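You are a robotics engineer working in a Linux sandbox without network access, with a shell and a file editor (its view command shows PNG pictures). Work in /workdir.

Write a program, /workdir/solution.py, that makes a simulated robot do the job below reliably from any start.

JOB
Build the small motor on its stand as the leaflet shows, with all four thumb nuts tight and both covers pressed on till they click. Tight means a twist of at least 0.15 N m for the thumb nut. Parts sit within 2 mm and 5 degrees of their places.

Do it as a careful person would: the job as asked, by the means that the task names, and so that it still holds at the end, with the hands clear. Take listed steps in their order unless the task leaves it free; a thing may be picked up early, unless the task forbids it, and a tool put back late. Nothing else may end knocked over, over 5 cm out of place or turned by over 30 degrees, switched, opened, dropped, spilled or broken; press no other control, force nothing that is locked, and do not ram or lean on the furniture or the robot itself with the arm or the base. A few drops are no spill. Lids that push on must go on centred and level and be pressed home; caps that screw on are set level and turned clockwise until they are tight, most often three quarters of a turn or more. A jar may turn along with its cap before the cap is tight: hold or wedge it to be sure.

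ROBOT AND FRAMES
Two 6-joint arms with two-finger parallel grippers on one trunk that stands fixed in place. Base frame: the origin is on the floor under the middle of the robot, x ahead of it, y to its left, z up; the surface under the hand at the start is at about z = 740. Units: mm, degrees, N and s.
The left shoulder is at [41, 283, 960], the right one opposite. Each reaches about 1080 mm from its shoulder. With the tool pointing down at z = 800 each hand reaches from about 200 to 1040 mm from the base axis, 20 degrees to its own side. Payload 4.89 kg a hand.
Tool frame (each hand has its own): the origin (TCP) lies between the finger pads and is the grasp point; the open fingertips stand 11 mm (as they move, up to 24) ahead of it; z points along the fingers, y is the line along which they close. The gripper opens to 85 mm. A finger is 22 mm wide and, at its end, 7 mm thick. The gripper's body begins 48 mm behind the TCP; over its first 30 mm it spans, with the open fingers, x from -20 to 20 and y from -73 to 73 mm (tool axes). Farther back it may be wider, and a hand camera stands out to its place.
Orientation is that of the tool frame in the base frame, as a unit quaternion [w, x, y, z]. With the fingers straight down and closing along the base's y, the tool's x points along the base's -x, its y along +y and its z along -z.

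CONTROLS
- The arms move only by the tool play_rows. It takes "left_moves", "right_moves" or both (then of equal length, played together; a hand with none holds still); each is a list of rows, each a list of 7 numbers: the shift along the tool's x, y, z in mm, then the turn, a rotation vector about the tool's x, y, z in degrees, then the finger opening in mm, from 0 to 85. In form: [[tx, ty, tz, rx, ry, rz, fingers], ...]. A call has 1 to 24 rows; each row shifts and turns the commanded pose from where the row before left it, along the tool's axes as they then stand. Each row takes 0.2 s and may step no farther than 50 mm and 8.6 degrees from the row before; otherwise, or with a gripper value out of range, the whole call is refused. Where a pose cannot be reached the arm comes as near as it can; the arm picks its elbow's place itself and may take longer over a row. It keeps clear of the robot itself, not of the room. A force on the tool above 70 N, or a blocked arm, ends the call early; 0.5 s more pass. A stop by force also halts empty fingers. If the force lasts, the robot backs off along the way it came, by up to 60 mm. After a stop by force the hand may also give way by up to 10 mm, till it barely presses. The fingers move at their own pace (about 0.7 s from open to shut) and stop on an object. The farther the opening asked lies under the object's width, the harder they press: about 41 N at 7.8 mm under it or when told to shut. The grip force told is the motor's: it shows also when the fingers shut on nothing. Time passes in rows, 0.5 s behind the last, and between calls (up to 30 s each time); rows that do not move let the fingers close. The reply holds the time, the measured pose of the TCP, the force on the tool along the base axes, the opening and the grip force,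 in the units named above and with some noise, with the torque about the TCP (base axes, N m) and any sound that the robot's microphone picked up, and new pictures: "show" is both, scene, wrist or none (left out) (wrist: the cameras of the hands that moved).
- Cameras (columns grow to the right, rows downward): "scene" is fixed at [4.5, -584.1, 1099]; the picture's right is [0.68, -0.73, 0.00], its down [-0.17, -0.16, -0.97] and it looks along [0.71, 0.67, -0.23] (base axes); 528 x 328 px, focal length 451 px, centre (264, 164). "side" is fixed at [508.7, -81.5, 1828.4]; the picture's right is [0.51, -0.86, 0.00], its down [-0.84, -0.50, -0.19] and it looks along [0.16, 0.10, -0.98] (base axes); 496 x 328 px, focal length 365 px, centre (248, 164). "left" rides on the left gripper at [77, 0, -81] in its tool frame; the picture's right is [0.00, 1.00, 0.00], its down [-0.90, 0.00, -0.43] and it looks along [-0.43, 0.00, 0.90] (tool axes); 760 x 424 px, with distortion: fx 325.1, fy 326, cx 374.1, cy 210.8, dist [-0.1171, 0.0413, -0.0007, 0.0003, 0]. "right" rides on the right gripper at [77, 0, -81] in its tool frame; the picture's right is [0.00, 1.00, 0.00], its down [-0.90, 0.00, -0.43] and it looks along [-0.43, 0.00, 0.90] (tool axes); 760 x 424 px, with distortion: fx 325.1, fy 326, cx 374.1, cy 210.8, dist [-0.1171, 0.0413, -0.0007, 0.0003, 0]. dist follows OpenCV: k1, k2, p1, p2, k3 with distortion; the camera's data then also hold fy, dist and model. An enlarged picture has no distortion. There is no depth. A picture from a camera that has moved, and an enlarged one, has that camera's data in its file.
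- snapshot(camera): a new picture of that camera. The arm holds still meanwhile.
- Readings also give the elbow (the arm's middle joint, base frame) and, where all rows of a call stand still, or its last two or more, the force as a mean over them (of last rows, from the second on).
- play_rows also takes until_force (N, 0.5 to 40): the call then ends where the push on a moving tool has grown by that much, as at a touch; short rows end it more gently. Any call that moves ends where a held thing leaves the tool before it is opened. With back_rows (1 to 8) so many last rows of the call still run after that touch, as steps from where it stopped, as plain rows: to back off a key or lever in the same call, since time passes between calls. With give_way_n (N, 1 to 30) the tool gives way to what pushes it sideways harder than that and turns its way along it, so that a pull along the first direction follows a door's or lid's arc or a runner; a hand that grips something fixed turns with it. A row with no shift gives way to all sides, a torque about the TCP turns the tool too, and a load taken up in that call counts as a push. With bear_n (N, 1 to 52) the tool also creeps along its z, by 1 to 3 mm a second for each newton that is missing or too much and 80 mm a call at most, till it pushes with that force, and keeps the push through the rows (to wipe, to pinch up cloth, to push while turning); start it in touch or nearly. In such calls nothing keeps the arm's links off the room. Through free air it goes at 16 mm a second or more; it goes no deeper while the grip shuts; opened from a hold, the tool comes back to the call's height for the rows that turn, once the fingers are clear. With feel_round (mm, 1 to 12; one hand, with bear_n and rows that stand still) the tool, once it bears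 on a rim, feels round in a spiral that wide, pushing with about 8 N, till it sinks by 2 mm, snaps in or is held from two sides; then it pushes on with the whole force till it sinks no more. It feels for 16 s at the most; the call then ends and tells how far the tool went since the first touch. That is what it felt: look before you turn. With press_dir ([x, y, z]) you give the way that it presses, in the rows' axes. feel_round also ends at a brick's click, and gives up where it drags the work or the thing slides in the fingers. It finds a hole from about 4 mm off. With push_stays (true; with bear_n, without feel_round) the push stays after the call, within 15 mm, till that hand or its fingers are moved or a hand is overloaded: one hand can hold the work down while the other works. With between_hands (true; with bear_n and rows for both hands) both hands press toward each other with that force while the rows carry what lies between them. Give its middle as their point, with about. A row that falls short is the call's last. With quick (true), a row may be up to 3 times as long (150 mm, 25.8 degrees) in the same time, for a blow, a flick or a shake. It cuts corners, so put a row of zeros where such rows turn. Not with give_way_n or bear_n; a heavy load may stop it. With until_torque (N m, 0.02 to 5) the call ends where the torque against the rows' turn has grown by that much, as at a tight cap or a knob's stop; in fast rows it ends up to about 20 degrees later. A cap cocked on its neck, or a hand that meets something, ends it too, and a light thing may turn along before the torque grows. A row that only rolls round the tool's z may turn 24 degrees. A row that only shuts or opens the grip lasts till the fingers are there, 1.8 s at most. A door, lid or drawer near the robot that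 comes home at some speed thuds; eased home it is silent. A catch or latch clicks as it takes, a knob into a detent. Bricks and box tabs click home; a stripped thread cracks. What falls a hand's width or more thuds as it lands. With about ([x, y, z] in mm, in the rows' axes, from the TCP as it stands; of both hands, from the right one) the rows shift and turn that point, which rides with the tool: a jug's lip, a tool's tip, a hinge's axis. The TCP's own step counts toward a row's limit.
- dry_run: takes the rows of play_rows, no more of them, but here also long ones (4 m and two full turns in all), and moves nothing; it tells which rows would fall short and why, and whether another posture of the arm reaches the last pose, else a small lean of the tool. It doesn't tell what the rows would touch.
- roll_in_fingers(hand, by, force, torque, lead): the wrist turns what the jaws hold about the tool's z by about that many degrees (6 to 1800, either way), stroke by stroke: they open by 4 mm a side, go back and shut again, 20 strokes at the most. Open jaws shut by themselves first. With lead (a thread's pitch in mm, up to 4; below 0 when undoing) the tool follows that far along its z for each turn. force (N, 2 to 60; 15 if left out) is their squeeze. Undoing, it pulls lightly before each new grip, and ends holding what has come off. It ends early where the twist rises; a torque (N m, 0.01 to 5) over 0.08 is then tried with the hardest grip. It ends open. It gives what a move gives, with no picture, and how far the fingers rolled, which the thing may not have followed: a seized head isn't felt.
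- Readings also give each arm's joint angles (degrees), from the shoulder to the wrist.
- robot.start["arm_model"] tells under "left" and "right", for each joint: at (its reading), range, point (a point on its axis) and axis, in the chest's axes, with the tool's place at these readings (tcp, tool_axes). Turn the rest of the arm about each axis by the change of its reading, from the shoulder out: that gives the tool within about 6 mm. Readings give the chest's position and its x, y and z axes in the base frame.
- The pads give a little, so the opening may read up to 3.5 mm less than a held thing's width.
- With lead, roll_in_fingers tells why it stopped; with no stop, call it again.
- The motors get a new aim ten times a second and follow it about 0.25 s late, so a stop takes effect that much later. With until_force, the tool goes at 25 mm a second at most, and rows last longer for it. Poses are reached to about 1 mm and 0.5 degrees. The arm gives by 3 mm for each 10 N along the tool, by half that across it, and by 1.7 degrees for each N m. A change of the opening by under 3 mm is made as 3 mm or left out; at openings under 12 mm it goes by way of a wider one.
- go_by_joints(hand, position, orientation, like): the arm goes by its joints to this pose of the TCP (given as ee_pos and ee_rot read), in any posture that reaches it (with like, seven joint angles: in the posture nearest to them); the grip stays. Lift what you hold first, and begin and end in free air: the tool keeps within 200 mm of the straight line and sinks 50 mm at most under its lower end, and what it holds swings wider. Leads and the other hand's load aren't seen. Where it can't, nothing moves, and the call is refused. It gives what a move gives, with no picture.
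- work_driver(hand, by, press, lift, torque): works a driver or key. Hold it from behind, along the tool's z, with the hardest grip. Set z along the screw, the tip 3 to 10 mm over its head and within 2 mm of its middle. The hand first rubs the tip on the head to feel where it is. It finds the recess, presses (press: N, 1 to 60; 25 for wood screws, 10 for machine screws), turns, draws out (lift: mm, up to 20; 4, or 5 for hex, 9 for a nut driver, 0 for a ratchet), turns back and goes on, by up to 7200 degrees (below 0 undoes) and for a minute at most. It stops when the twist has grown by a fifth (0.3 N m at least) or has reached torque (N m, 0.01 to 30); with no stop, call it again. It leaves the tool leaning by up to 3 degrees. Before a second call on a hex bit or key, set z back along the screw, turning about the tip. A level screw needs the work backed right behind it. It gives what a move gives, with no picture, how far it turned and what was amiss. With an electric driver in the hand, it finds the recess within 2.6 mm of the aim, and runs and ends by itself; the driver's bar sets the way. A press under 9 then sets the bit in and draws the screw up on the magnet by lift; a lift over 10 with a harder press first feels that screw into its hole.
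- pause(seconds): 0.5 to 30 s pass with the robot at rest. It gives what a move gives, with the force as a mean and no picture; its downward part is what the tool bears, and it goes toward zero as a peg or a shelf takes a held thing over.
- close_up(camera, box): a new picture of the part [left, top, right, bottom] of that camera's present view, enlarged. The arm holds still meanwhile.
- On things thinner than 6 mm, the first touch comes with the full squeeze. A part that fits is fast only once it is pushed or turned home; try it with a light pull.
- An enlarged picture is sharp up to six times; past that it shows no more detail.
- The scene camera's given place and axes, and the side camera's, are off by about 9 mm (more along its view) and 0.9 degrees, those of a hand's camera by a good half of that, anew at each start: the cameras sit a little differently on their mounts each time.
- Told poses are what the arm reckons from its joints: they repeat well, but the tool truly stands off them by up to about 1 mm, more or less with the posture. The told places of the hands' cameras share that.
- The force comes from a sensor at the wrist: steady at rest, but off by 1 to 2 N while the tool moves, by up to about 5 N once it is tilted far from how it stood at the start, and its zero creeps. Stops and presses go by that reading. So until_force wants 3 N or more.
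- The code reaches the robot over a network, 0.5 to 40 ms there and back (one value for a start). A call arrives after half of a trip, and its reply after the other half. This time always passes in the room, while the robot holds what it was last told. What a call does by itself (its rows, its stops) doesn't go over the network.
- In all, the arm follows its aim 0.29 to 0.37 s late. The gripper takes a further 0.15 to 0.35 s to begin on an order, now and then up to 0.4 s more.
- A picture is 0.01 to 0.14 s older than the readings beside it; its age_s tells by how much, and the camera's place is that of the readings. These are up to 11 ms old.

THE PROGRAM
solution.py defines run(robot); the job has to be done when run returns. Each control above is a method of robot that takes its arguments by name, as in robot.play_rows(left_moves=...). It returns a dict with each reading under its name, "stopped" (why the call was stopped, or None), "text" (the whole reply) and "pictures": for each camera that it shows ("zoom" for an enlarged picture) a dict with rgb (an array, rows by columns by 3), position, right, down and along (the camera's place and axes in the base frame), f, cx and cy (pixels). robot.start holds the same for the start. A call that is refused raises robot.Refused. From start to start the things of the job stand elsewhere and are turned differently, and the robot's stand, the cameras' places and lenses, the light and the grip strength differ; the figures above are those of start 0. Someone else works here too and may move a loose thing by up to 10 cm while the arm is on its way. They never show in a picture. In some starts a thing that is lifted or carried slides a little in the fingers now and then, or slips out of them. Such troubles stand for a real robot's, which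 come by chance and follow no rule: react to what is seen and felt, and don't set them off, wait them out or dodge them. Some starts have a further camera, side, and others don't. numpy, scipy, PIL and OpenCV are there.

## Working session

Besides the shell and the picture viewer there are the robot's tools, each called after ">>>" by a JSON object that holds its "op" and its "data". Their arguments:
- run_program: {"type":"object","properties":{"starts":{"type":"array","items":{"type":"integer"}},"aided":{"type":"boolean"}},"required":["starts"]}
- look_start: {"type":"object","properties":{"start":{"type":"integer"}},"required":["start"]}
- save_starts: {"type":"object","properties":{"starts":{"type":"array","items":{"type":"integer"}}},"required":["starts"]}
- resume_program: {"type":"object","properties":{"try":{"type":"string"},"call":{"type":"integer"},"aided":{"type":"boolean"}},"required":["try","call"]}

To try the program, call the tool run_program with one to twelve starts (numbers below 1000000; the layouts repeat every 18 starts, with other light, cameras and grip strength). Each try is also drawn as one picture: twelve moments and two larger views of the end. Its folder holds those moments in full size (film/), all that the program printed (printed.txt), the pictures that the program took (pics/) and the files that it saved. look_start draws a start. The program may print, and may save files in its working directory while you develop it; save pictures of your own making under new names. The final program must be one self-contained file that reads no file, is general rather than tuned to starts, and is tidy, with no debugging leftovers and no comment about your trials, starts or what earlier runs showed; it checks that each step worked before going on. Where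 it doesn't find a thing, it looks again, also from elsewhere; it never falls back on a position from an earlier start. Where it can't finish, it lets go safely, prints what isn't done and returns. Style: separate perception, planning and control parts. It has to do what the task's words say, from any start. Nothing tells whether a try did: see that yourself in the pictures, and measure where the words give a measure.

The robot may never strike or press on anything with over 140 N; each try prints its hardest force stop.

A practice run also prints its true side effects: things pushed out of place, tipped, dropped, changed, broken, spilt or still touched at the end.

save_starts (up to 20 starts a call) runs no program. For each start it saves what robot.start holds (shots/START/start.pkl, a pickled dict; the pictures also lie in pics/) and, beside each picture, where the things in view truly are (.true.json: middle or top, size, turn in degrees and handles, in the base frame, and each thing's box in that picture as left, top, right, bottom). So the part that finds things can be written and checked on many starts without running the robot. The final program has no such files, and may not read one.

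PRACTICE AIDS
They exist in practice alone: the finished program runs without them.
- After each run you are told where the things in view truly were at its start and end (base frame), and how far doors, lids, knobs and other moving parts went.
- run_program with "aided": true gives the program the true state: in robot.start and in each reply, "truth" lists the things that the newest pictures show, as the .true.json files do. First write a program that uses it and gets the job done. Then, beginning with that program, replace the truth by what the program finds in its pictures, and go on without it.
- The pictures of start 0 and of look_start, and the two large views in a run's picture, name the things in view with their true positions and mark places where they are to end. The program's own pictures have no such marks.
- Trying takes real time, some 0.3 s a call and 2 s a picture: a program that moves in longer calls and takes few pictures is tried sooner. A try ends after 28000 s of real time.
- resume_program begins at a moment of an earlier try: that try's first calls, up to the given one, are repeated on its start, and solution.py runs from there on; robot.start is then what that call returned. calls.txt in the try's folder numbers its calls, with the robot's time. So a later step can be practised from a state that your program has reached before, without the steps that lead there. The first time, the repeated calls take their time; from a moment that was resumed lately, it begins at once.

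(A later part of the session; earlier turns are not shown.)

```bash
cd /workdir; cat dev/src/30_vision.py dev/src/35_detect.py
```

```text
# =================================================================================================
# Perception: pictures and edge fitting
# =================================================================================================

class View:
    """One picture with its camera. The camera's told pose is put right by the mount's offset."""

    def __init__(self, picture, mount=None):
        self.rgb = picture["rgb"]
        axes = np.column_stack([picture["right"], picture["down"], picture["along"]])
        self.told = Pose(picture["position"], Rotation.from_matrix(axes).as_matrix())
        self.pose = self.told @ (mount or Pose())
        self.focal = vec(picture["f"], picture.get("fy", picture["f"]))
        self.centre = vec(picture["cx"], picture["cy"]) - 0.5
        self.dist = picture.get("dist")
        self.screens = []  # (shape, pose) of what else stands in the picture
        self._levels = {}

    def project(self, points, pose=None):
        q = (pose or self.pose).local(points)
        xy = q[..., :2] / np.maximum(q[..., 2:], 1.0)
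        if self.dist is not None:
            r2 = np.minimum((xy * xy).sum(-1, keepdims=True), 4.0)
            xy = xy * (1 + r2 * (self.dist[0] + r2 * self.dist[1]))
        return xy * self.focal + self.centre

    def rays(self, pixels):
        xy = bent = (np.asarray(pixels, float) - self.centre) / self.focal
        for _ in range(8 if self.dist is not None else 0):
            r2 = (xy * xy).sum(-1, keepdims=True)
            xy = bent / (1 + r2 * (self.dist[0] + r2 * self.dist[1]))
        return np.concatenate([xy, np.ones_like(xy[..., :1])], -1) @ self.pose.R.T

    def on_level(self, pixels, z):
        rays = self.rays(pixels)
        return self.pose.p + rays * (z - self.pose.p[2]) / np.minimum(rays[..., 2:], -1e-3)

    def shows(self, pixels, border=2):
        height, width = self.rgb.shape[:2]
        return ((pixels > border) & (pixels < (width - 1 - border, height - 1 - border))).all(-1)

    def scale(self, point):
        """Pixels per mm at a point."""
        return self.focal[0] / max(self.pose.local(point)[2], 20.0)

    def tones(self, blur):
        """The picture in tones that weigh dark and bright edges alike, blurred by so many pixels."""
        blur = round(max(blur, 0.7) * 2) / 2
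        if blur not in self._levels:
            self._levels[blur] = cv2.GaussianBlur(np.sqrt(self.rgb.astype(np.float32) + 6), (0, 0), blur)
        return self._levels[blur]


def read_pixels(image, pixels):
    flat = pixels.reshape(-1, 2).astype(np.float32)
    padded = np.resize(flat, (-(-len(flat) // 512) * 512, 2)).reshape(-1, 512, 2)
    values = cv2.remap(image, padded, None, cv2.INTER_LINEAR, borderMode=cv2.BORDER_REPLICATE)
    return values.reshape(-1, *image.shape[2:])[:len(flat)].reshape(*pixels.shape[:-1], *image.shape[2:])


RAY_STEPS = np.concatenate([np.arange(0.5, 8, 0.7), np.arange(8, 150, 2.5)])


def unhidden(view, points, screens, margin):
    rays = points[:, None] + unit(view.pose.p - points)[:, None] * RAY_STEPS[:, None]
    before_camera = RAY_STEPS < np.linalg.norm(view.pose.p - points, axis=1)[:, None] - 25
    hidden = np.zeros(len(points), bool)
    for shape, pose in screens:
        hidden |= ((shape.distance(pose.local(rays)) < margin) & before_camera).any(1)
    return ~hidden


def edges_in_view(view, shape, pose):
    """The shape's edge points that the view can see, in the shape's frame, with their normals in the picture."""
    samples = shape.samples(pose.local(view.pose.p))
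    points = pose.apply(samples[:, :3])
    pixels = view.project(points)
    along = view.project(pose.apply(samples[:, :3] + 0.1 * samples[:, 3:])) - pixels
    keep = view.shows(pixels, 4) & (np.linalg.norm(along, axis=1) > 0.025 * view.scale(pose.p))
    keep[keep] = unhidden(view, points[keep], [(shape, pose)], -0.35)
    keep[keep] = unhidden(view, points[keep], view.screens, -0.1)
    return samples[keep, :3], unit(along[keep])[:, ::-1] * (1, -1)


EDGE_LEVEL = 0.55  # the step in tone that counts as half an edge


def edge_scores(view, points, normals, poses, blur):
    """For each pose, how well the picture's edges lie along the given ones, from 0 to 1."""
    sigma = max(blur * view.scale(poses[0].p), 1.0)
    image = view.tones(sigma)
    stride = max(1, len(points) // 260)
    points, normals = points[::stride], normals[::stride]
    pixels = view.project(np.stack([pose.apply(points) for pose in poses]))

    def step(direction):
        change = read_pixels(image, pixels + direction * sigma) - read_pixels(image, pixels - direction * sigma)
        return np.sqrt(np.einsum("...k,...k", change, change))

    strength = np.maximum(step(normals) - step(normals[:, ::-1] * (1, -1)), 0)
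    return (strength / (strength + EDGE_LEVEL) * view.shows(pixels)).mean(1)


def search(view, shape, guess, reach, step, yaws=(0.0,), axes=None):
    """The pose near guess, on a grid of level shifts and turns, whose edges match the picture best."""
    axes = np.eye(3)[:2] if axes is None else axes
    grid = np.arange(-np.ceil(reach / step), np.ceil(reach / step) + 1) * step
    shifts = [vec(a, b) @ axes for a in grid for b in grid if np.hypot(a, b) <= reach + step / 2]
    best = (0.0, guess)
    for yaw in yaws:
        turned = guess.nudged(vec(0, 0, 0, 0, 0, yaw))
        points, normals = edges_in_view(view, shape, turned)
        if len(points) >= 12:
            poses = [turned.shifted(shift) for shift in shifts]
            scores = edge_scores(view, points, normals, poses, 0.55 * step)
            best = max(best, (scores.max(), poses[scores.argmax()]), key=lambda found: found[0])
    return best[1], best[0]


def nearest_edges(view, pixels, normals, window):
    """Along each normal, the offset in pixels of the likeliest edge within the window, and its weight."""
    sigma = max(window / 5, 0.9)
    spacing = sigma / 2
    count = int(window / spacing) + 3
    offsets = np.arange(-count, count + 1) * spacing
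    across = pixels[:, None] + normals[:, None] * offsets[:, None]
    aside = normals[:, None, ::-1] * (1, -1) * max(1.5, sigma)
    profile = sum(read_pixels(view.tones(sigma), across + k * aside) for k in (-1, 0, 1)) / 3
    strength = np.linalg.norm(profile[:, 2:] - profile[:, :-2], axis=2) * 2
    before, middle, after = strength[:, :-2], strength[:, 1:-1], strength[:, 2:]
    offsets = offsets[2:-2]
    merit = middle * (middle >= before) * (middle > after) * np.exp(-0.5 * (offsets / (0.6 * window)) ** 2)
    rows, k = np.arange(len(pixels)), merit.argmax(1)
    a, b, c = before[rows, k], middle[rows, k], after[rows, k]
    found = offsets[k] + spacing * np.clip(0.5 * (a - c) / np.minimum(a - 2 * b + c, -1e-6), -0.5, 0.5)
    return found, (merit[rows, k] > 0) * b * b / (b * b + EDGE_LEVEL ** 2)


@dataclass
class Fit:
    values: np.ndarray
    support: float  # the share of the visible edges that were found in their place
    count: int
    pose: Pose = None


def fit_edges(scene, spread, windows):
    """Finds the values for which scene(values), a list of (view, camera pose, shape, pose), matches the pictures.

    spread is how far each value may be expected from zero; windows are the search widths in mm.
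    """
    spread = np.asarray(spread, float)
    values, free = np.zeros(len(spread)), np.flatnonzero(spread)
    support, count = 0.0, 0
    for window in windows:
        matches = []
        for view, camera, shape, pose in scene(values):
            view.pose = camera
            points, normals = edges_in_view(view, shape, pose)
            if len(points) == 0:
                return Fit(values, 0.0, 0)
            pixels, scale = view.project(pose.apply(points)), view.scale(pose.p)
            offsets, weights = nearest_edges(view, pixels, normals, max(window * scale, 2.0))
            matches.append((points, normals, pixels + normals * offsets[:, None], weights, scale))

        def misses(x):
            return np.concatenate([((view.project(pose.apply(points), camera) - found) * normals).sum(1) / scale
                                   for (view, camera, _, pose), (points, normals, found, _, scale)
                                   in zip(scene(x), matches)])

        weights = np.concatenate([m[3] for m in matches])
        grain = np.concatenate([np.full(len(m[0]), max(window / 4, 0.45 / m[4])) for m in matches])
        miss = misses(values)
        slope = np.column_stack([(misses(values + 0.01 * np.eye(len(values))[k]) - miss) * 100 for k in free])
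        change = np.zeros(len(free))
        for _ in range(5):
            w = weights / (1 + ((miss + slope @ change) / grain) ** 2) / (3 * grain) ** 2
            change = -np.linalg.solve((slope.T * w) @ slope + np.diag(spread[free] ** -2),
                                      slope.T @ (w * miss) + values[free] / spread[free] ** 2)
        values[free] += change
        support = float(np.mean((weights > 0.25) & (np.abs(miss + slope @ change) < 2 * grain)))
        count = len(miss)
    for view, camera, _, _ in scene(values):
        view.pose = camera
    return Fit(values, support, count)


FINE = (1.2, 0.8, 0.5, 0.5)


def fit_pose(views, shape, guess, spread, windows=FINE):
    """Refines a pose; spread gives the doubt in x, y, z and in the turns about them (0 holds one fixed)."""
    fit = fit_edges(lambda x: [(v, v.pose, shape, guess.nudged(x)) for v in views], spread, windows)
    fit.pose = guess.nudged(fit.values)
    return fit


def fit_mount(pads):
    """The hand camera's true pose against its told one, from (view, shape) of the hand's own pads."""
    view, shape = pads[0]
    view.pose = view.told
    found = [search(view, shape, view.tool.shifted(view.pose.R[:, 2] * depth), 10, 0.8, axes=view.pose.R.T[:2])
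             for depth in np.arange(-12, 12.1, 1.5)]
    rough = Pose(view.pose.R.T @ (view.tool.p - max(found, key=lambda f: f[1])[0].p))
    fit = fit_edges(lambda x: [(v, v.told @ rough.nudged(x), s, v.tool) for v, s in pads],
                    (2, 2, 2, 0.6, 0.6, 0.6), FINE)
    note("pads", rough.nudged(fit.values), fit.support)
    return rough.nudged(fit.values)


def locate_stand(view, guess):
    """The bare stand's pose to within a few mm, from a rough guess."""
    rough = search(view, STAND, guess, 33, 3, np.arange(-18, 19, 3))[0]
    return search(view, STAND, rough, 4.5, 1.5, np.arange(-3, 3.1, 1.5))[0]


def fit_mount_and_stand(pads, views, mount, guess):
    """The camera's mount and the stand's pose together, from the pads and from views of the bare stand."""
    stand = search(views[0], STAND, guess, 6, 1.5, (-2, 0, 2))[0]
    fit = fit_edges(lambda x: [(v, v.told @ mount.nudged(x), s, v.tool) for v, s in pads]
                    + [(v, v.told @ mount.nudged(x), STAND, stand.nudged(x[6:])) for v in views],
                    (1, 1, 1, 0.5, 0.5, 0.5, 3, 3, 2, 0, 0, 2), (3.0, 2.0) + FINE)
    return mount.nudged(fit.values), stand.nudged(fit.values[6:]), fit.support

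# =================================================================================================
# Perception: finding things in wide pictures by their colours
# =================================================================================================

def colour_offsets(view):
    """Each pixel's red, blue and brightness against the green bench top, as logarithms."""
    rgb = cv2.GaussianBlur(view.rgb.astype(np.float32), (0, 0), 0.8) + 5
    log = np.log(rgb)
    red, blue, light = log[..., 0] - log[..., 1], log[..., 2] - log[..., 1], np.log(rgb.mean(2))
    bench = (red < -0.15) & (blue < -0.05) & (red + blue < -0.4) & (rgb[..., 1] > 45)
    if bench.sum() < 200:
        return red + 0.42, blue + 0.35, light - np.log(100.0)
    return [channel - np.median(channel[bench]) for channel in (red, blue, light)]


def colour_map(view):
    """Sorts the pixels into the colours of the parts; what the view's screens cover is unknown."""
    red, blue, light = colour_offsets(view)
    glare = view.rgb[..., 0] > 222
    colours = np.full(red.shape, MAT, np.uint8)
    colours[((red + blue > 0.42) & (red > 0.17)) | glare] = GREY
    colours[(red < -0.17) & (blue < 0.1) & (red + blue < -0.25)] = GREEN
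    colours[(light < -1.25) | ((light < -0.62) & (red + blue > 0.36))] = BLACK
    colours[((red > 0.36) & (red - blue > 0.62) & (light > -1.2)) | (glare & (red - blue > 0.3))] = GOLD
    colours[(red > 0.85) & (red + 1.2 * blue > 0.75) & (light > -1.2)] = RED
    colours[(blue > 0.6) & (blue - red > 0.6)] = BLUE
    for shape, pose in view.screens:
        for solid in shape.solids:
            paint(colours, view, pose.apply(solid.hull()), UNKNOWN)
    return colours


def paint(image, view, points, value, rim=2):
    """Fills the outline of a convex body, given by points of its hull."""
    depth = view.pose.local(points)[:, 2]
    if (depth > 20).sum() >= 3:
        pixels = np.clip(view.project(points[depth > 20]), -4000, 4000)
        hull = cv2.convexHull(np.round(pixels).astype(np.int32))
        cv2.fillConvexPoly(image, hull, value)
        cv2.polylines(image, [hull], True, value, 2 * rim)


def colours_at(view, colours, points):
    pixels = view.project(points)
    index = np.clip(np.round(pixels).astype(int), 0, (colours.shape[1] - 1, colours.shape[0] - 1))
    return np.where(view.shows(pixels, 0), colours[index[..., 1], index[..., 0]], UNKNOWN)


def match_patches(view, colours, patches, shape, guess, reach, step, yaws=(0.0,)):
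    """The pose near guess at which the patches show their colours best: (score, pose); 0 if none will do."""
    grid = np.arange(-reach, reach + step / 2, step)
    shifts = np.array([(a, b, 0) for a in grid for b in grid])
    best = (0.0, guess)
    for yaw in yaws:
        pose = guess.nudged(vec(0, 0, 0, 0, 0, yaw))
        total, allowed = np.zeros(len(shifts)), np.ones(len(shifts), bool)
        for points, wanted, least in patches:
            points = pose.apply(points)
            if shape is not None:
                points = points[unhidden(view, points, [(shape, pose)], -0.4)]
            found = colours_at(view, colours, points + shifts[:, None])
            known = (found != UNKNOWN).sum(1)
            share = np.isin(found, wanted).sum(1) / np.maximum(known, 1)
            seen = known >= max(1, 0.4 * len(points))
            allowed &= (seen & (share >= least)) | (least == 0)
            total += np.where(seen, share, 0.7)
        scores = total * allowed / len(patches)
        top = scores >= scores.max() - 0.004
        if scores.max() > best[0]:
            best = (float(scores.max()), pose.shifted(shifts[top].mean(0)))
    return best


CELL = 2.0
BENCH_GRID = np.stack(np.meshgrid(np.arange(300.0, 1250.0, CELL), np.arange(-800.0, 900.0, CELL), 0.0,
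                                  indexing="ij"), -1)[:, :, 0]


def grid_in_view(view):
    """The part of the bench's grid that the view may show."""
    shown = np.zeros(BENCH_GRID[::10, ::10].shape[:2], bool)
    for z in (TABLE_Z, TABLE_Z + 90):
        points = BENCH_GRID[::10, ::10] + UP * z
        shown |= view.shows(view.project(points), -20) & (view.pose.local(points)[..., 2] > 20)
    rows, columns = np.nonzero(shown) if shown.any() else ([0], [0])
    return BENCH_GRID[10 * min(rows):10 * max(rows) + 10, 10 * min(columns):10 * max(columns) + 10]


def bench_top(colours):
    """Marks the convex outline of the bench top in a picture."""
    bare = cv2.morphologyEx((colours == MAT).astype(np.uint8), cv2.MORPH_OPEN, np.ones((9, 9)))
    _, labels, stats, _ = cv2.connectedComponentsWithStats(bare)
    large = 1 + np.flatnonzero(stats[1:, cv2.CC_STAT_AREA] > 0.03 * bare.size)
    points, top = cv2.findNonZero(np.isin(labels, large).astype(np.uint8)), np.zeros_like(bare)
    return top if points is None else cv2.fillConvexPoly(top, cv2.convexHull(points), 1)


def seeds(view, colours, patches, foot, limit=12):
    """Places on the bench at which a thing's level patches, taken as rings, show their colours."""
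    grid, shares = grid_in_view(view), []
    for points, wanted, least in patches:
        radii = np.hypot(points[:, 0], points[:, 1])
        if least and np.ptp(points[:, 2]) < 1 and np.abs(points[:, :2].mean(0)).max() < 3:
            inner, outer = np.percentile(radii, (100, 100) if wanted == (MAT,) else (0, 60))
            size = int(outer / CELL) + 2
            distance = CELL * np.hypot(*np.mgrid[-size:size + 1, -size:size + 1])
            kernel = ((distance >= inner - 1) & (distance <= outer + 1)).astype(np.float32)
            found = colours_at(view, colours, grid + UP * (foot + points[0, 2]))
            shares.append(cv2.filter2D(np.isin(found, wanted).astype(np.float32), -1, kernel / kernel.sum()))
    size = int(np.abs(patches[0][0][:, :2]).max() / CELL) + 2
    merit = cv2.GaussianBlur(shares[0] + np.mean(shares, 0), (0, 0), 0.6 + size / 8)
    peaks = (merit == cv2.dilate(merit, np.ones((size + 3, size + 3)))) & (shares[0] > 0.6 * patches[0][2])
    peaks &= ndimage.binary_erosion(colours_at(view, bench_top(colours), grid + UP * TABLE_Z) == 1, iterations=2)
    return grid[peaks][np.argsort(-merit[peaks])[:limit]] + UP * foot


@dataclass(eq=False)
class Part:
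    kind: Kind
    pose: Pose
    score: float = 0.0


def hull(kind, pose):
    return pose.apply(np.vstack([solid.hull() for solid in kind.shape.solids]))


def silhouette(view, kind, pose):
    mask = np.zeros(view.rgb.shape[:2], np.uint8)
    for solid in kind.shape.solids:
        paint(mask, view, pose.apply(solid.hull()), 1)
    return mask > 0


def fit_on_bench(views, kind, guess, reach, swing=6.0):
    """Fits the edges of a part that stands on the bench, within reach mm and swing degrees of the guess."""
    step = max(1.2 / views[0].scale(guess.p), reach / 8, 0.5)
    yaws = np.arange(-swing, swing + 1, min(swing / 2, 80 * step / kind.radius)) if kind.period else (0.0,)
    pose = search(views[0], kind.shape, guess, reach, step, yaws)[0]
    return fit_pose(views, kind.shape, pose, (2, 2, 0, 0, 0, 3 * bool(kind.period)), (2 * step, step, 0.6 * step, 0.5))


def detect(view, kinds=KINDS):
    """The loose parts that stand upright on the bench in this view."""
    colours, candidates, parts = colour_map(view), [], []
    for kind in kinds:
        yaws = np.arange(0.0, kind.period or 1.0, 10.0)
        reach, step = (4.0, 1.0) if kind.radius < 20 else (18.0 if kind is LID else 8.0, 2.0)
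        for seed in seeds(view, colours, kind.patches, TABLE_Z):
            score, pose = match_patches(view, colours, kind.patches, kind.shape, upright(seed), reach, step, yaws)
            if score > 0.68 and view.shows(view.project(hull(kind, pose))).mean() > 0.85:
                boxy = kind in (BLOCK, CAPACITOR)
                fit = fit_on_bench([view], kind, pose, 11.0 if boxy else 4.0, 90.0 if boxy else 8.0)
                score = match_patches(view, colours, kind.patches, kind.shape, fit.pose, 1.0, 1.0)[0]
                candidates.append(Part(kind, fit.pose, score * fit.support))
    taken = np.zeros(colours.shape, bool)
    for part in sorted(candidates, key=lambda c: -c.score - c.kind.radius / 200):
        mask = silhouette(view, part.kind, part.pose)
        if part.score > 0.45 and taken[mask].mean() < 0.5:
            taken |= mask
            parts.append(part)
    return parts


def has_gone(view, colours, part):
    """Whether the view shows bare bench where the part stood."""
    found = colours_at(view, colours, part.pose.apply(part.kind.patches[0][0]))
    return np.mean(found == MAT) > 0.7 and fit_on_bench([view], part.kind, part.pose, 3.0).support < 0.4


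def find_stand(view):
    colours = colour_map(view)
    found = [match_patches(view, colours, STAND_PATCHES, None, upright(seed), 12, 2, np.arange(-24, 25, 4))
             for seed in seeds(view, colours, STAND_PATCHES, TABLE_Z + STAND_HEIGHT)]
    return max(found, key=lambda f: f[0], default=(0.0, None))


def find_leaflet(view, stand):
    """The leaflet stands somewhere behind the stand, facing the robot."""
    colours = colour_map(view)
    loose = [(points, wanted, 0.0) for points, wanted, _ in LEAFLET_PATCHES]
    guess = upright((*stand.apply((230, 0, 0))[:2], TABLE_Z), stand.yaw)
    _, rough = match_patches(view, colours, loose, None, guess, 162, 6, np.arange(-18, 19, 3))
    return match_patches(view, colours, LEAFLET_PATCHES, None, rough, 16, 2, np.arange(-3, 3.1, 0.5))


# =================================================================================================
# Perception: close views of the motor and of a part in the hand
# =================================================================================================

def among(view, things):
    """The view, with these (shape, pose) standing in it as well."""
    other = copy.copy(view)
    other.screens = view.screens + list(things)
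    return other


def fit_motor(view, fitted, guess, spread):
    """The stand's pose from the edges of the end shields; fitted are the seats that have their parts."""
    things = [(STAND, Pose())] + [(seat.kind.shape, seat.pose(Pose())) for seat in fitted]
    scene = []
    for shape, place in things:
        own = among(view, [(s, guess @ p) for s, p in things if p is not place])
        if shape in (STAND, SHIELD.shape) and len(edges_in_view(own, shape, guess @ place)[0]) > 20:
            scene.append((own, shape, place))
    if not scene:
        return Fit(np.zeros(6), 0.0, 0, guess)
    fit = fit_edges(lambda x: [(v, view.pose, shape, guess.nudged(x) @ place) for v, shape, place in scene],
                    spread, (3.0, 2.0) + FINE)
    fit.pose = guess.nudged(fit.values)
    return fit


def fit_seated(view, kind, place, highest):
    """Fits a part that should stand at this place, or straight above it."""
    points, normals = edges_in_view(view, kind.shape, place)
    if len(points) < 12:
        return Fit(np.zeros(6), 0.0, 0, place)
    poses = [place.raised(height) for height in np.arange(-2.0, highest, 0.5)]
    guess = poses[edge_scores(view, points, normals, poses, 0.3).argmax()]
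    return fit_pose([view], kind.shape, guess, (0.3, 0.3, 1.5, 0, 0, 1.5 * bool(kind.period)))


def nut_gap(view, place):
    """How far a nut is from bearing, by how its top lies against the tip of its rod; None if that isn't clear."""
    nut = fit_seated(view, NUT, place, 8.0)
    height, behind = nut.pose.p[2] - place.p[2], among(view, [(NUT.shape, nut.pose)])
    foot = nut.pose.raised(-height)
    tip = fit_pose([behind], ROD_TIP, search(behind, ROD_TIP, foot, 1.2, 0.2)[0], (1, 1, 0, 0, 0, 0), (0.6, 0.4, 0.3))
    rays = unit(nut.pose.p + UP * NUT.height - view.pose.p)
    along = unit(rays[:2])
    gap = height + (tip.pose.p - foot.p)[:2] @ along * rays[2] / np.hypot(*rays[:2])
    note(" nut", height, nut.support, tip.pose.p - foot.p, tip.support, "gap", gap)
    return gap if nut.support > 0.5 and tip.support > 0.7 and abs(gap - height) < 1.6 else None


def fit_in_hand(view, kind, held, tip, spread):
    """Refines a part's pose in the tool frame; it turns about a point between the pads, tip mm ahead of the TCP."""
    pivot = Pose((0, 0, tip))
    fit = fit_edges(lambda x: [(view, view.pose, kind.shape, view.tool @ pivot.nudged(x) @ pivot.inverse() @ held)],
                    spread, (2.0,) + FINE)
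    fit.pose = pivot.nudged(fit.values) @ pivot.inverse() @ held
    return fit


def search_in_hand(view, kind, held, tip):
    """A part's pose in the tool frame after it has slid or swung between the pads."""
    pivot, found = Pose((0, 0, tip)), []
    for swing in np.arange(-24, 25, min(6.0, 150 / kind.height)):
        guess = view.tool @ pivot.nudged(vec(0, 0, 0, 0, swing, 0)) @ pivot.inverse() @ held
        pose, score = search(view, kind.shape, guess, 10, 1.25, axes=view.tool.R.T[::2])
        found.append((score - abs(swing) / 2000, view.tool.inverse() @ pose))
    starts = [pose for _, pose in sorted(found, key=lambda f: -f[0])[:3]]
    fits = [fit_in_hand(view, kind, pose, tip, (1.5, 0.3, 1.5, 0.3, 3, 1.0 * bool(kind.period))) for pose in starts]
    return max(fits, key=lambda fit: fit.support)
```

```bash
cd /workdir; cat dev/src/40_planning.py
```

```text
# =================================================================================================
# Planning: where the parts go, what the arms reach, and how to hold a part
# =================================================================================================

@dataclass(eq=False)
class Seat:
    """A part's place in the stand's frame."""
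    kind: Kind
    at: tuple
    entry: float  # how far above its place the part first meets the motor
    rest: float = 0.0  # how far above its place the fingers leave it
    firm: bool = True  # whether it is lowered till it bears; a push on the terminal box tips the loose shield
    pushes: tuple = (4.0, 8.0, 14.0)  # the forces tried in turn where it catches
    slack: float = 2.2  # how far short of its rest it may stay
    depth: float = np.inf  # how far below its top there is room for the fingertips
    yaw: float = 0.0

    def pose(self, stand, yaw=0.0):
        return stand @ upright(self.at, self.yaw + yaw)


CROSSWISE = [RODS[k] for k in (0, 2, 1, 3)]
SEATS = [Seat(BLOCK, (BOX_X, -14.3, -3.5), 12.3, 1.5, False, (3.0, 5.0), depth=11.0, yaw=-90.0),
         Seat(CAPACITOR, (BOX_X, 11.5, -3.5), 12.3, 1.5, False, (3.0, 5.0), depth=12.0, yaw=-90.0),
         Seat(LID, (BOX_X, 0, 0.5), 10.0, 4.5, False, (3.0,), slack=5.0, yaw=-90.0),
         Seat(BEARING, (0, 0, 0), 7.5, 3.8, False, slack=1.5, depth=5.0),
         Seat(STATOR, (0, 0, 0), 3.0, slack=1.3),
         Seat(ROTOR, (0, 0, -30), 42.0),
         Seat(BEARING, (0, 0, 64.3), 38.0),
         Seat(SHIELD, (0, 0, 60.6), 32.5, pushes=(4.0, 6.0)),
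         *[Seat(SLEEVE, (*at, 71.6), 24.5) for at in CROSSWISE],
         *[Seat(NUT, (*at, 83.6), 12.5, 4.4) for at in CROSSWISE],
         Seat(WHEEL, (0, 0, 84.5), 18.0),
         Seat(COVER, (0, 0, 71.6), 12.5, 2.5)]

SIDES = {"left": 1.0, "right": -1.0}
UPPER_ARM, FOREARM, WRIST_OFFSET, WRIST_LINK, WRIST_TO_TCP = 425.0, 392.0, 134.0, 100.0, 242.0


def arm_posture(side, tool):
    """For a tool pose: the reach to spare, the wrist's roll, and points along the forearm and wrist."""
    sign = SIDES[side]
    shoulder = vec(60, 420 * sign, 960)
    wrist = tool.p - WRIST_TO_TCP * tool.R[:, 2]
    d = wrist - shoulder
    bearing = np.arctan2(d[1], d[0]) + sign * np.arcsin(min(WRIST_OFFSET / np.hypot(d[0], d[1]), 1))
    left = vec(-np.sin(bearing), np.cos(bearing), 0)
    link = unit(np.cross(tool.R[:, 2], left))
    bend = wrist - WRIST_LINK * link
    end = bend + sign * WRIST_OFFSET * left
    span = np.linalg.norm(end - shoulder)
    along = (end - shoulder) / span
    foot = (span ** 2 + UPPER_ARM ** 2 - FOREARM ** 2) / (2 * span)
    elbow = shoulder + foot * along + np.sqrt(max(UPPER_ARM ** 2 - foot ** 2, 0)) * np.cross(along, left)
    roll = np.degrees(np.arctan2(-link @ tool.R[:, 1], -link @ tool.R[:, 0]))
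    knots = [elbow, end, bend, wrist, tool.p - 150 * tool.R[:, 2]]
    links = np.vstack([np.linspace(a, b, n) for a, b, n in zip(knots, knots[1:], (12, 5, 4, 4))])
    return UPPER_ARM + FOREARM - span, roll, links


def reaches(side, tool, spare=6.0):
    margin, roll, _ = arm_posture(side, tool)
    return margin >= spare and abs(roll) <= 166


@functools.lru_cache(None)
def hand_points(opening):
    """Points over the outside of the hand, in the tool frame."""
    points = []
    for k, solid in enumerate(hand_solids(opening)):
        spacing = 5.5 if k < 6 else 10.0
        for z in np.linspace(solid.low, solid.high, int((solid.high - solid.low) / (1.8 * spacing)) + 2):
            if isinstance(solid, Tube):
                points.append(ring(solid.radius, z)[::4, :3])
            else:
                points += [frame(solid.half_x, solid.half_y, z, solid.at, spacing=spacing)[:, :3], solid.hull()]
    return np.unique(np.vstack(points).round(1), axis=0)


def clearance(side, tool, opening, obstacles, enough=25.0):
    """The least distance from the hand and the arm to the obstacles."""
    hand = tool.apply(hand_points(round(opening)))
    links = arm_posture(side, tool)[2]
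    least = min(enough, hand[hand[:, 2].argsort()[len(hand) // 4], 2] - TABLE_Z)
    for shape, pose in obstacles:
        least = min(least, shape.distance(pose.local(links)).min() - 55)
        if shape.distance(pose.local(tool.p - 45 * tool.R[:, 2])) < 125 + least:
            least = min(least, shape.distance(pose.local(hand)).min())
    return least


def way(side, a, b, count):
    """Tool poses from a to b, turning the way round that the wrist's range allows."""
    yaws = [hand_yaw(pose.R) for pose in (a, b)]
    leans = [turn(z=-yaw) @ pose.R for yaw, pose in zip(yaws, (a, b))]
    swing = wrap(yaws[1] - yaws[0])
    roll = arm_posture(side, b)[1] - arm_posture(side, a)[1]
    swing += 360 * round((roll - swing) / 360)
    tip = turn_vector(leans[1] @ leans[0].T)
    count = count(np.hypot(abs(swing) + np.linalg.norm(tip) / 2, np.linalg.norm(tip))) if callable(count) else count
    return [Pose(a.p + s * (b.p - a.p), turn(z=yaws[0] + s * swing) @ turn(*(s * tip)) @ leans[0])
            for s in np.arange(1, count + 1) / count]


def row_between(a, b):
    """The row that takes the tool from pose a to pose b."""
    return np.concatenate([a.local(b.p), turn_vector(a.R.T @ b.R)]).round(4)


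@dataclass
class Grip:
    """A way to hold a part: the part's pose in the tool frame, and its width between the pads."""
    side: str
    lean: float
    held: Pose
    width: float
    depth: float

    @property
    def opening(self):
        return min(self.width + 14, 85.0)

    @property
    def pivot(self):
        """How far ahead of the TCP the middle of the pads' hold lies."""
        return fingertip(self.width) - self.depth / 2

    def tool(self, part_pose):
        return part_pose @ self.held.inverse()


def make_grip(side, top, depth, width, yaw=0.0, lean=0.0, aside=0.0):
    """A grip from above on a thing as high as top, the hand turned by yaw against it and shifted aside."""
    R, offset = hand_down(yaw, lean), min(6.0, lean / 3) + aside
    height = top - depth + (11 - offset) * np.sin(np.radians(lean))
    return Grip(side, lean, Pose(UP * height - R @ vec(offset, 0, fingertip(width)), R).inverse(), width, depth)


def grips_on(kind, side, lean, depth):
    for yaw in (0, 90, 180, 270) if kind.period else (0,):
        width = kind.widths[0 if yaw % 180 or not kind.period else 1]
        for aside in (0.0, -4.0, 4.0) if kind in (BLOCK, CAPACITOR) else (0.0,):
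            yield make_grip(side, kind.height, min(depth, kind.depth), width, yaw, lean, aside), abs(aside) / 2


CARRY_Z = 900.0  # a carried part's foot passes above all that stands on the bench
HOVER_Z = 928.0  # and so do an empty hand's tips, with its TCP at this height
LEANS = (0.0, 4.0, 8.0, 14.0, 22.0, 30.0, 36.0, 44.0)
ANY_YAW = np.arange(-165, 166, 15)


def lifted(part_pose, height=CARRY_Z):
    return part_pose.raised(max(height - part_pose.p[2], 12.0))


def stance_cost(grip, part_pose, obstacles, opening, least=2.0):
    """How awkward it is to hold a part at this pose, coming from above; None if it can't be done."""
    low, high = grip.tool(part_pose), grip.tool(lifted(part_pose))
    if not (reaches(grip.side, low) and reaches(grip.side, high, 3.0)):
        return None
    room = clearance(grip.side, low, opening, obstacles)
    if room >= least:
        room = min(room, clearance(grip.side, high, opening, obstacles) + 10)
    if room < least:
        return None
    return 60 / (room + 1) + abs(hand_yaw(low.R)) / 45 + 30 / (arm_posture(grip.side, low)[0] + 5)


def best_stance(grip, part_pose, yaws, obstacles, opening):
    """Of the part's pose turned by each of the yaws, the least awkward: (cost, pose), or None."""
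    best, poses = None, [part_pose.nudged(vec(0, 0, 0, 0, 0, yaw)) for yaw in yaws]
    for pose in sorted(poses, key=lambda p: abs(hand_yaw(grip.tool(p).R))):
        if best is None or abs(hand_yaw(grip.tool(pose).R)) / 45 + 2.3 < best[0]:
            cost = stance_cost(grip, pose, obstacles, opening)
            if cost is not None and (best is None or cost < best[0]):
                best = (cost, pose)
    return best


@dataclass
class Plan:
    """One hand takes a part from source to goal; a round part counts as turned so as to suit the grip."""
    part: Part
    grip: Grip
    source: Pose
    goal: Pose
    cost: float


def plan_carry(part, goal, goal_yaws, obstacles, depth=np.inf, leans=LEANS):
    """The best way for one hand to take a part to the goal, turned by one of goal_yaws; None if there is none."""
    best, source_yaws = None, (0.0,) if part.kind.period else ANY_YAW - part.pose.yaw
    for lean, side in itertools.product(leans, SIDES):
        if best is not None and lean / 2 + 4.6 > best.cost:
            break
        for grip, penalty in grips_on(part.kind, side, lean, depth):
            end = best_stance(grip, goal, goal_yaws, obstacles, min(grip.width + 8, 85))
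            start = end and best_stance(grip, part.pose, source_yaws, obstacles, grip.opening)
            if start:
                cost = start[0] + end[0] + lean / 2 + penalty
                path = way(side, grip.tool(lifted(start[1])), grip.tool(lifted(end[1])), 8)
                if (best is None or cost < best.cost) and all(reaches(side, pose, 1.0) for pose in path):
                    best = Plan(part, grip, start[1], end[1], cost)
    return best


def plan_fitting(part, seat, stand, obstacles, leans=LEANS):
    yaws = np.arange(0, 360, seat.kind.period) if seat.kind.period else ANY_YAW
    return plan_carry(part, seat.pose(stand).raised(seat.rest), yaws, obstacles, seat.depth, leans)


def free_spots(kind, near, stand, obstacles, count=6):
    """Places on the bench with room for a part and for the fingers round it, the handiest first."""
    points = np.array([stand.apply((x, y, 8 - STAND_HEIGHT)) for x in range(-170, 81, 10)
                       for y in range(-380, 381, 10)])
    room = np.min([shape.distance(pose.local(points + UP * z)) for shape, pose in obstacles for z in (0, 45)], 0)
    room -= kind.radius
    merit = np.minimum(room, 70) - np.linalg.norm((points - near)[:, :2], axis=1) / 6
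    spots = []
    for k in np.argsort(-merit):
        if room[k] > 25 and len(spots) < count and all(np.linalg.norm(points[k] - spot) > 55 for spot in spots):
            spots.append(points[k])
    return [upright((*spot[:2], stand.p[2] - STAND_HEIGHT)) for spot in spots]


def plan_relay(part, seat, stand, obstacles):
    """A way to bring a part to a place on the bench from which an upright hand can fit it; or None."""
    best = None
    for spot in free_spots(part.kind, vec(680, 0, TABLE_Z), stand, obstacles):
        first = plan_carry(part, spot, ANY_YAW[1::2], obstacles)
        second = first and plan_fitting(Part(part.kind, first.goal), seat, stand, obstacles, LEANS[:4])
        if second:
            first.cost += second.cost
            if best is not None:
                return min(best, first, key=lambda plan: plan.cost)
            best = first
    return best


def plan_press(top, sides, obstacles):
    """The grip of shut fingers on a top face, and the face's pose turned to suit it; None if out of reach."""
    for lean, side in itertools.product(LEANS[:4], sides):
        grip = make_grip(side, 0.0, 0.0, 0.0, 0.0, lean)
        stance = best_stance(grip, top, ANY_YAW, obstacles, 0.0)
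        if stance:
            return grip, stance[1]
    return None


LID_POINT, RIM_POINT = vec(BOX_X, 0, 28.5), vec(18, 0, 7.5)


def lid_press_pose(stand, yaw, lean):
    """The wide-open hand with one fingertip on the lid and the other on the far rim of the bearing's seat."""
    span = RIM_POINT - LID_POINT
    R = turn(y=np.degrees(np.arctan2(-span[2], span[0]))) @ hand_down(yaw, lean)
    lift = 11 * abs(np.sin(np.radians(lean)))
    return stand @ Pose(LID_POINT + 45.5 * unit(span) + UP * lift - R[:, 2] * fingertip(85.0), R)


def plan_lid_press(stand, sides):
    """(side, yaw, lean) for that press, or None."""
    for lean, side, way_round in itertools.product((0.0, 4.0, 8.0), sides, (-1, 1)):
        yaw, tip = 90 * way_round * SIDES[side], -lean * way_round
        tool = lid_press_pose(stand, yaw, tip)
        if reaches(side, tool, 8.0) and reaches(side, tool.raised(HOVER_Z - tool.p[2]), -25.0):
            return side, yaw, tip
    return None


@dataclass
class Stroke:
    """One clockwise swing of the hand about a nut's axis."""
    grip: Grip
    first: float
    last: float

    def pace(self, step):
        """The degrees a row; only a mere roll may go fast."""
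        return min(step, 8.4 if self.grip.lean else 24.0)

    def swings(self, angle, step):
        """An angle in swings that each fit into one call."""
        longest = min(self.first - self.last - 4, 23.5 * self.pace(step))
        return [min(longest, angle - done) for done in np.arange(0, angle - 1, longest)]

    def rows(self, angle, step):
        """Rows that swing the hand clockwise by an angle."""
        count = int(np.ceil(abs(angle) / self.pace(step)))
        return [row_between(*(self.grip.tool(upright((0, 0, 0), yaw)) for yaw in (0.0, -angle / count)))] * count


def plan_stroke(axis, sides, obstacles):
    """The longest swing about a seated nut; far from the robot the hand has to lean and swings less far."""
    best, best_merit = None, 0.0
    for lean, side in itertools.product((0.0, 5.0, 9.0, 14.0, 20.0), sides):
        grip = make_grip(side, NUT.height, 7.5, NUT.widths[0], 0.0, lean)
        yaws = np.arange(162, -163, -9) - arm_posture(side, grip.tool(upright(axis)))[1]
        tools = [grip.tool(upright(axis, yaw)) for yaw in yaws]
        free = [reaches(side, tool, 4.0) and clearance(side, tool, grip.width + 9, obstacles) > 1.5 for tool in tools]
        for (run,) in ndimage.find_objects(ndimage.label(free)[0]):
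            stroke = Stroke(grip, yaws[run.start], yaws[run.stop - 1])
            if stroke.first - stroke.last - 3 * lean > best_merit:
                best, best_merit = stroke, stroke.first - stroke.last - 3 * lean
        if best_merit > 200:
            break
    return best
```

```bash
cd /workdir; cat dev/src/50_control.py; cat dev/x6.py; cat dev/dbg.py dev/build.py
```

```text
# =================================================================================================
# Control: one arm with its gripper and camera
# =================================================================================================

STILL = np.zeros(6)


class Trouble(Exception):
    """A step went wrong in a way that may be put right."""


class Stuck(Exception):
    """The job can't go on."""


@dataclass
class Load:
    """A part in the fingers."""
    kind: Kind
    grip: Grip
    source: Pose  # where it was taken from
    gripped: Pose  # its pose in the tool frame when it was gripped, or when it last slid
    support: float  # how well its edges matched the picture then


class Arm:
    def __init__(self, robot, side):
        self.robot, self.side = robot, side
        self.lens = robot.start["pictures"][side]
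        self.mount = Pose()  # the camera's true pose against its told one
        self.bias = np.zeros(3)  # the TCP as the camera's data tell it, against the arm's reading
        self.stand = None  # the stand as this arm sees it
        self.load = None
        self.snaps = 0  # how many snaps were heard
        self.chance = np.random.default_rng(0)
        self.take(robot.start)
        self.opening = min(self.width, 85.0)
        self.view(self.lens)

    def take(self, reply):
        w, x, y, z = reply[f"{self.side}_ee_rot"]
        self.reading = Pose(reply[f"{self.side}_ee_pos"], Rotation.from_quat([x, y, z, w]).as_matrix())
        self.force = vec(*reply[f"{self.side}_ft_force"])
        self.torque = vec(*reply[f"{self.side}_wrist_torque"])
        self.width = reply[f"{self.side}_width"]
        self.snaps += any(sound in reply["text"].partition("heard:")[2] for sound in ("snap", "click"))
        return reply

    @property
    def tool(self):
        return self.reading.shifted(self.bias)

    def above(self, tool):
        return self.tool.p[2] - tool.p[2]

    # ---- moving

    def play(self, rows, **options):
        """Plays rows of shift, turn and perhaps opening; returns why they were stopped, or None."""
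        for first in range(0, len(rows), 24):
            moves = [[float(v) for v in (*row, self.opening)[:7]] for row in rows[first:first + 24]]
            stopped = self.take(self.robot.play_rows(**{f"{self.side}_moves": moves}, **options))["stopped"]
            if self.load and (self.width < self.load.grip.width - 6 or "left the tool" in (stopped or "")):
                self.load = None
                raise Trouble("it slipped out of the fingers")
            if stopped:
                return stopped
        return None

    def wait(self, rows=2, **options):
        return self.play([STILL] * rows, **options)

    def move(self, *targets, step=45.0, rest=1, **options):
        """Moves the tool through free air straight from target to target, by at most step mm a row."""
        here, rows = self.tool, []
        for target in targets:
            distance = np.linalg.norm(target.p - here.p)
            for pose in way(self.side, here, target, lambda swing: int(max(distance / step, swing / 8.4)) + 1):
                rows.append(row_between(here, pose))
                here = pose
        stopped = self.play(rows + [STILL] * rest, **options)
        if stopped and np.linalg.norm(self.tool.p - here.p) > 2.5:
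            raise Trouble("something was in the way")

    def shift(self, shift, step=45.0, **options):
        """Shifts the commanded pose along the base axes, whatever the tool bears against."""
        count = int(np.linalg.norm(shift) / step) + 1
        return self.play([np.concatenate([self.tool.R.T @ shift / count, np.zeros(3)])] * count, **options)

    def descend(self, target, clear):
        """Goes down to a target, and feels its way over the last so many mm."""
        if self.above(target) > clear + 10:
            self.move(target.raised(clear), step=30, rest=0)
        self.move(target, step=5, until_force=8)

    def rise(self):
        if self.tool.p[2] < HOVER_Z - 3:
            self.shift(UP * (HOVER_Z - self.tool.p[2]), 30)

    def settle(self, target, within=0.35, tries=6):
        """The joints move in small steps, so the tool is nudged until it happens to stand close enough."""
        for k in range(tries):
            miss = target.p - self.tool.p
            twist = turn_vector(self.tool.R.T @ target.R)
            if np.linalg.norm(miss) > 6 or np.linalg.norm(twist) > 4:
                raise Trouble("the arm doesn't get there")
            if np.hypot(*miss[:2]) < within and abs(miss[2]) < 1.0 and np.linalg.norm(twist) < 0.4:
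                return
            gain, dither = (1.0, 0.0) if k == 0 else (0.6, 0.06)
            twist = gain * twist + dither * self.chance.normal(size=3)
            self.play([np.concatenate([gain * self.tool.R.T @ miss, twist])])

    def set_opening(self, opening, rest=0):
        self.opening, self.load = float(np.clip(opening, 0, 85)), None
        self.wait(1 + rest)

    # ---- working by feel

    def lower(self, distance, step, force):
        """Goes straight down; returns whether it met something with that force."""
        return self.shift(-UP * distance, step, until_force=force) is not None

    def slide_home(self, tool, seat, feel_round):
        """Lowers the load from over its seat's entry, pushing a little harder where it catches; is it home?"""
        forces = list(seat.pushes)
        floor = seat.rest - (5 if seat.firm else 0)
        for height, step in ((max(seat.entry - 3, floor), 1.5), (seat.rest + 3, 4.0), (floor, 1.5)):
            while self.above(tool) > height + 0.8 and self.lower(self.above(tool) - height, step, forces[0]):
                note("   touch", forces[0], self.tool.p - tool.p, self.force)
                if self.above(tool) < seat.rest + seat.slack:
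                    return self.above(tool) > seat.rest - 3
                if len(forces) > 1:
                    forces.pop(0)
                elif feel_round:
                    feel_round = False
                    self.wait(3, bear_n=8, feel_round=3, press_dir=[float(v) for v in -self.tool.R[2]])
                    note("   felt round", self.tool.p - tool.p, self.force)
                else:
                    return False
            note("   stage", height, self.tool.p - tool.p, self.force)
        return not seat.firm and self.above(tool) < seat.rest + seat.slack

    def press(self, limit, through=None):
        """Presses straight down, harder step by step, till something snaps or the push has reached the limit.

        Where two fingertips bear apart, the hand rolls so that their push goes through the given point.
        """
        free_force, free_torque, snaps, steps = self.force, self.torque, self.snaps, [STILL]
        R = self.tool.R
        self.lower(18, 1.5, 4)
        for _ in range(16):
            force, torque = self.force - free_force, self.torque - free_torque
            note("   press", force, torque, self.tool.p, self.snaps - snaps)
            if self.snaps > snaps or force[2] > limit - 2:
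                break
            push = UP * min(max(force[2], 0) + 11, limit)
            roll = 0.0 if through is None else 1.6 * (torque - np.cross(through - self.tool.p, push) / 1000) @ R[:, 0]
            steps.append(vec(*R.T @ ((force - push) * (0.12, 0.12, 0.36)), np.clip(roll, -2, 2), 0, 0))
            self.play(steps[-1:])
        lowest = self.tool
        self.play([-np.sum(steps, 0) / 3] * 3)
        return lowest

    def screw(self, stroke, angle, step, twist):
        """Turns a nut clockwise with a light grip, swing by swing; returns whether it withstood so many N m."""
        shut, wide = stroke.grip.width - 3.5, self.opening
        for swing in stroke.swings(angle, step):
            free = self.torque[2]
            self.set_opening(shut)
            if abs(self.width - stroke.grip.width) > 3:
                self.set_opening(wide)
                raise Trouble("the fingers missed it")
            stopped = self.play(stroke.rows(swing, step), until_torque=twist)
            note("   swing", swing, "yaw", hand_yaw(self.tool.R), stopped and stopped[:14], self.force, self.torque, self.width)
            if stopped:
                firm = any(self.twist_on(stroke) - free > 0.8 * twist for _ in range(6))
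                self.set_opening(wide)
                return firm
            self.opening = wide
            self.play([STILL] + stroke.rows(-swing, 24.0))
        return False

    def twist_on(self, stroke):
        """Turns a little farther and tells the twist that then stays."""
        self.play(stroke.rows(3.0, 3.0))
        note("   on", self.force, self.torque)
        return self.torque[2]

    # ---- looking

    def view(self, picture):
        view = View(picture, self.mount)
        view.tool = view.told @ CAMERA_MOUNT.inverse()
        view.screens = [(Shape([], hand_solids(self.width)[:8]), view.tool)]
        self.bias = view.tool.p - self.reading.p
        return view

    def snapshot(self):
        return self.view(self.robot.snapshot(camera=self.side)["pictures"][self.side])

    def close_up(self, box):
        return self.view(self.robot.close_up(camera=self.side, box=[int(v) for v in box])["pictures"]["zoom"])

    def overview(self):
        return self.close_up((140, 0, 620, 268))

    def look_at(self, points, margin=6.0):
        """An enlarged picture that shows these points and so many mm around them."""
        view = View(self.lens)
        view.pose = self.tool @ CAMERA_MOUNT @ self.mount
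        pixels, size = view.project(points), vec(*view.rgb.shape[1::-1])
        low, high = pixels.min(0), pixels.max(0)
        share = np.clip(((high - low + 2 * margin * view.scale(np.mean(points, 0))) / size).max(), 1 / 5.5, 0.95)
        corner = np.clip((low + high - share * size) / 2, 0, size - share * size)
        return self.close_up([*corner, *(corner + share * size)])
def main(b):
    # all steps but the screwing; parts that fail are skipped where the rest can go on
    Builder.run_down=lambda s,seat: None
    ROUNDS.clear()
    if b.bench.stand is None: b.get_ready(); checkpoint(b,'ready')
    out=[]
    for seat in SEATS:
        if seat in b.bench.fitted: continue
        try: b.fit(seat)
        except Stuck as e:
            note('STUCK',e); out.append(str(e))
            if seat.kind in (BEARING,STATOR,ROTOR,SHIELD): break
            if seat not in b.bench.fitted: b.bench.fitted.append(seat)
    print(out)
    for a in b.arms.values(): b.park(a)
import pickle, io, base64, time, zlib, traceback
np.set_printoptions(precision=2,suppress=True,linewidth=200)
_LOG=[]; _CALLS=[0]; _T0=time.time(); _REC=[]; _B=[None]
def _fmt(x):
    if isinstance(x,Pose): return f"<{x.p} r{turn_vector(x.R) if x.R[2,2]>0 else turn_vector(x.R@hand_down().T)}>"
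    if isinstance(x,(float,np.floating)): return f"{x:.2f}"
    if isinstance(x,(list,tuple)): return '('+' '.join(map(_fmt,x))+')'
    if isinstance(x,Kind): return x.name
    return str(x)
def note(*a):
    with open('log.txt','a') as f: f.write(f"[{_CALLS[0]}] "+' '.join(map(_fmt,a))+'\n')
def _named(): return {**{('k',k.name):k for k in KINDS+[POST]},**{('s',i):s for i,s in enumerate(SEATS)}}
class _P(pickle.Pickler):
    def persistent_id(self,o):
        if isinstance(o,_Robot): return ('robot',)
        if isinstance(o,(Kind,Seat)):
            for k,v in _named().items():
                if v is o: return k
        if isinstance(o,np.ndarray) and o.size>100000: return ('img',o.shape)
class _U(pickle.Unpickler):
    def persistent_load(self,k): return self.robot if k[0]=='robot' else np.zeros(k[1],'u1') if k[0]=='img' else _named()[k]
    def find_class(self,m,n): return globals()[n] if n in globals() and not m.startswith('numpy') else super().find_class(m,n)
def checkpoint(b,name):
    import sys,types
    m=sys.modules.get(Pose.__module__)
    if m is None or getattr(m,'Pose',None) is not Pose:
        m=types.ModuleType(Pose.__module__); m.__dict__.update(globals()); sys.modules[Pose.__module__]=m
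    f=io.BytesIO(); _P(f).dump((_CALLS[0],b)); open(f'ck_{_CALLS[0]:04d}.pkl','wb').write(zlib.compress(f.getvalue()))
    note('CHECKPOINT',name,'real',time.time()-_T0,'cpu',time.process_time())
class _Robot:
    def __init__(s,r): s._r=r; s.start=r.start; s.Refused=r.Refused
    def __getattr__(s,n):
        f=getattr(s._r,n)
        def call(**k):
            t0=time.time(); r=f(**k); _CALLS[0]+=1
            with open('replies.txt','a') as o:
                o.write(f"[{_CALLS[0]}] {n} real={time.time()-t0:.1f} "+' '.join(f"{a}={(str(len(v))+'x'+str(np.round(np.sum(v,0)[:6],2))+str(v[-1][6])) if a.endswith('moves') else v}" for a,v in k.items())+'\n'+'\n'.join('    '+l for l in r.get('text','').splitlines() if not any(w in l for w in('joint angles','elbow','chest')))+'\n')
            for c,p in (r.get('pictures') or {}).items():
                cv2.imwrite(f'p{_CALLS[0]:04d}.png',p['rgb'][...,::-1]); _REC.append(0)
                pickle.dump({a:b for a,b in p.items() if a!='rgb'},open(f'p{_CALLS[0]:04d}.cam','wb'))
            return r
        return call
def run(robot):
    r=_Robot(robot)
    if CK:
        u=_U(io.BytesIO(zlib.decompress(base64.b64decode(CK)))); u.robot=r; _CALLS[0],b=u.load()
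    else: b=Builder(r)
    try: main(b)
    except Exception: note(traceback.format_exc()); print(traceback.format_exc()[-1500:])
    note('END real',time.time()-_T0,'cpu',time.process_time())
def main(b): b.build()
"""build.py [-final] [-ck FILE] tails...   lines holding only a note(...) call are dropped in the final build"""
import glob,sys,re,base64,ast
a=sys.argv[1:]
s=''.join(open(f).read() for f in sorted(glob.glob('/workdir/dev/src/*.py')))
if a[:1]==['-final']:
    drop=set()
    for n in ast.walk(ast.parse(s)):
        if isinstance(n,ast.Expr) and isinstance(n.value,ast.Call) and getattr(n.value.func,'id','') in('note','checkpoint'):
            drop|=set(range(n.lineno,n.end_lineno+1))
    s=''.join(l for k,l in enumerate(s.splitlines(True),1) if k not in drop)
else:
    ck=None
    if a[:1]==['-ck']: ck=open(glob.glob(a[1])[0],'rb').read(); a=a[2:]
    s+='\nCK=%r\n'%(ck and base64.b64encode(ck))
    for t in ['dbg']+a: s+='\n'+open(f'/workdir/dev/{t}.py').read()
open('/workdir/solution.py','w').write(s); compile(s,'s','exec')
```

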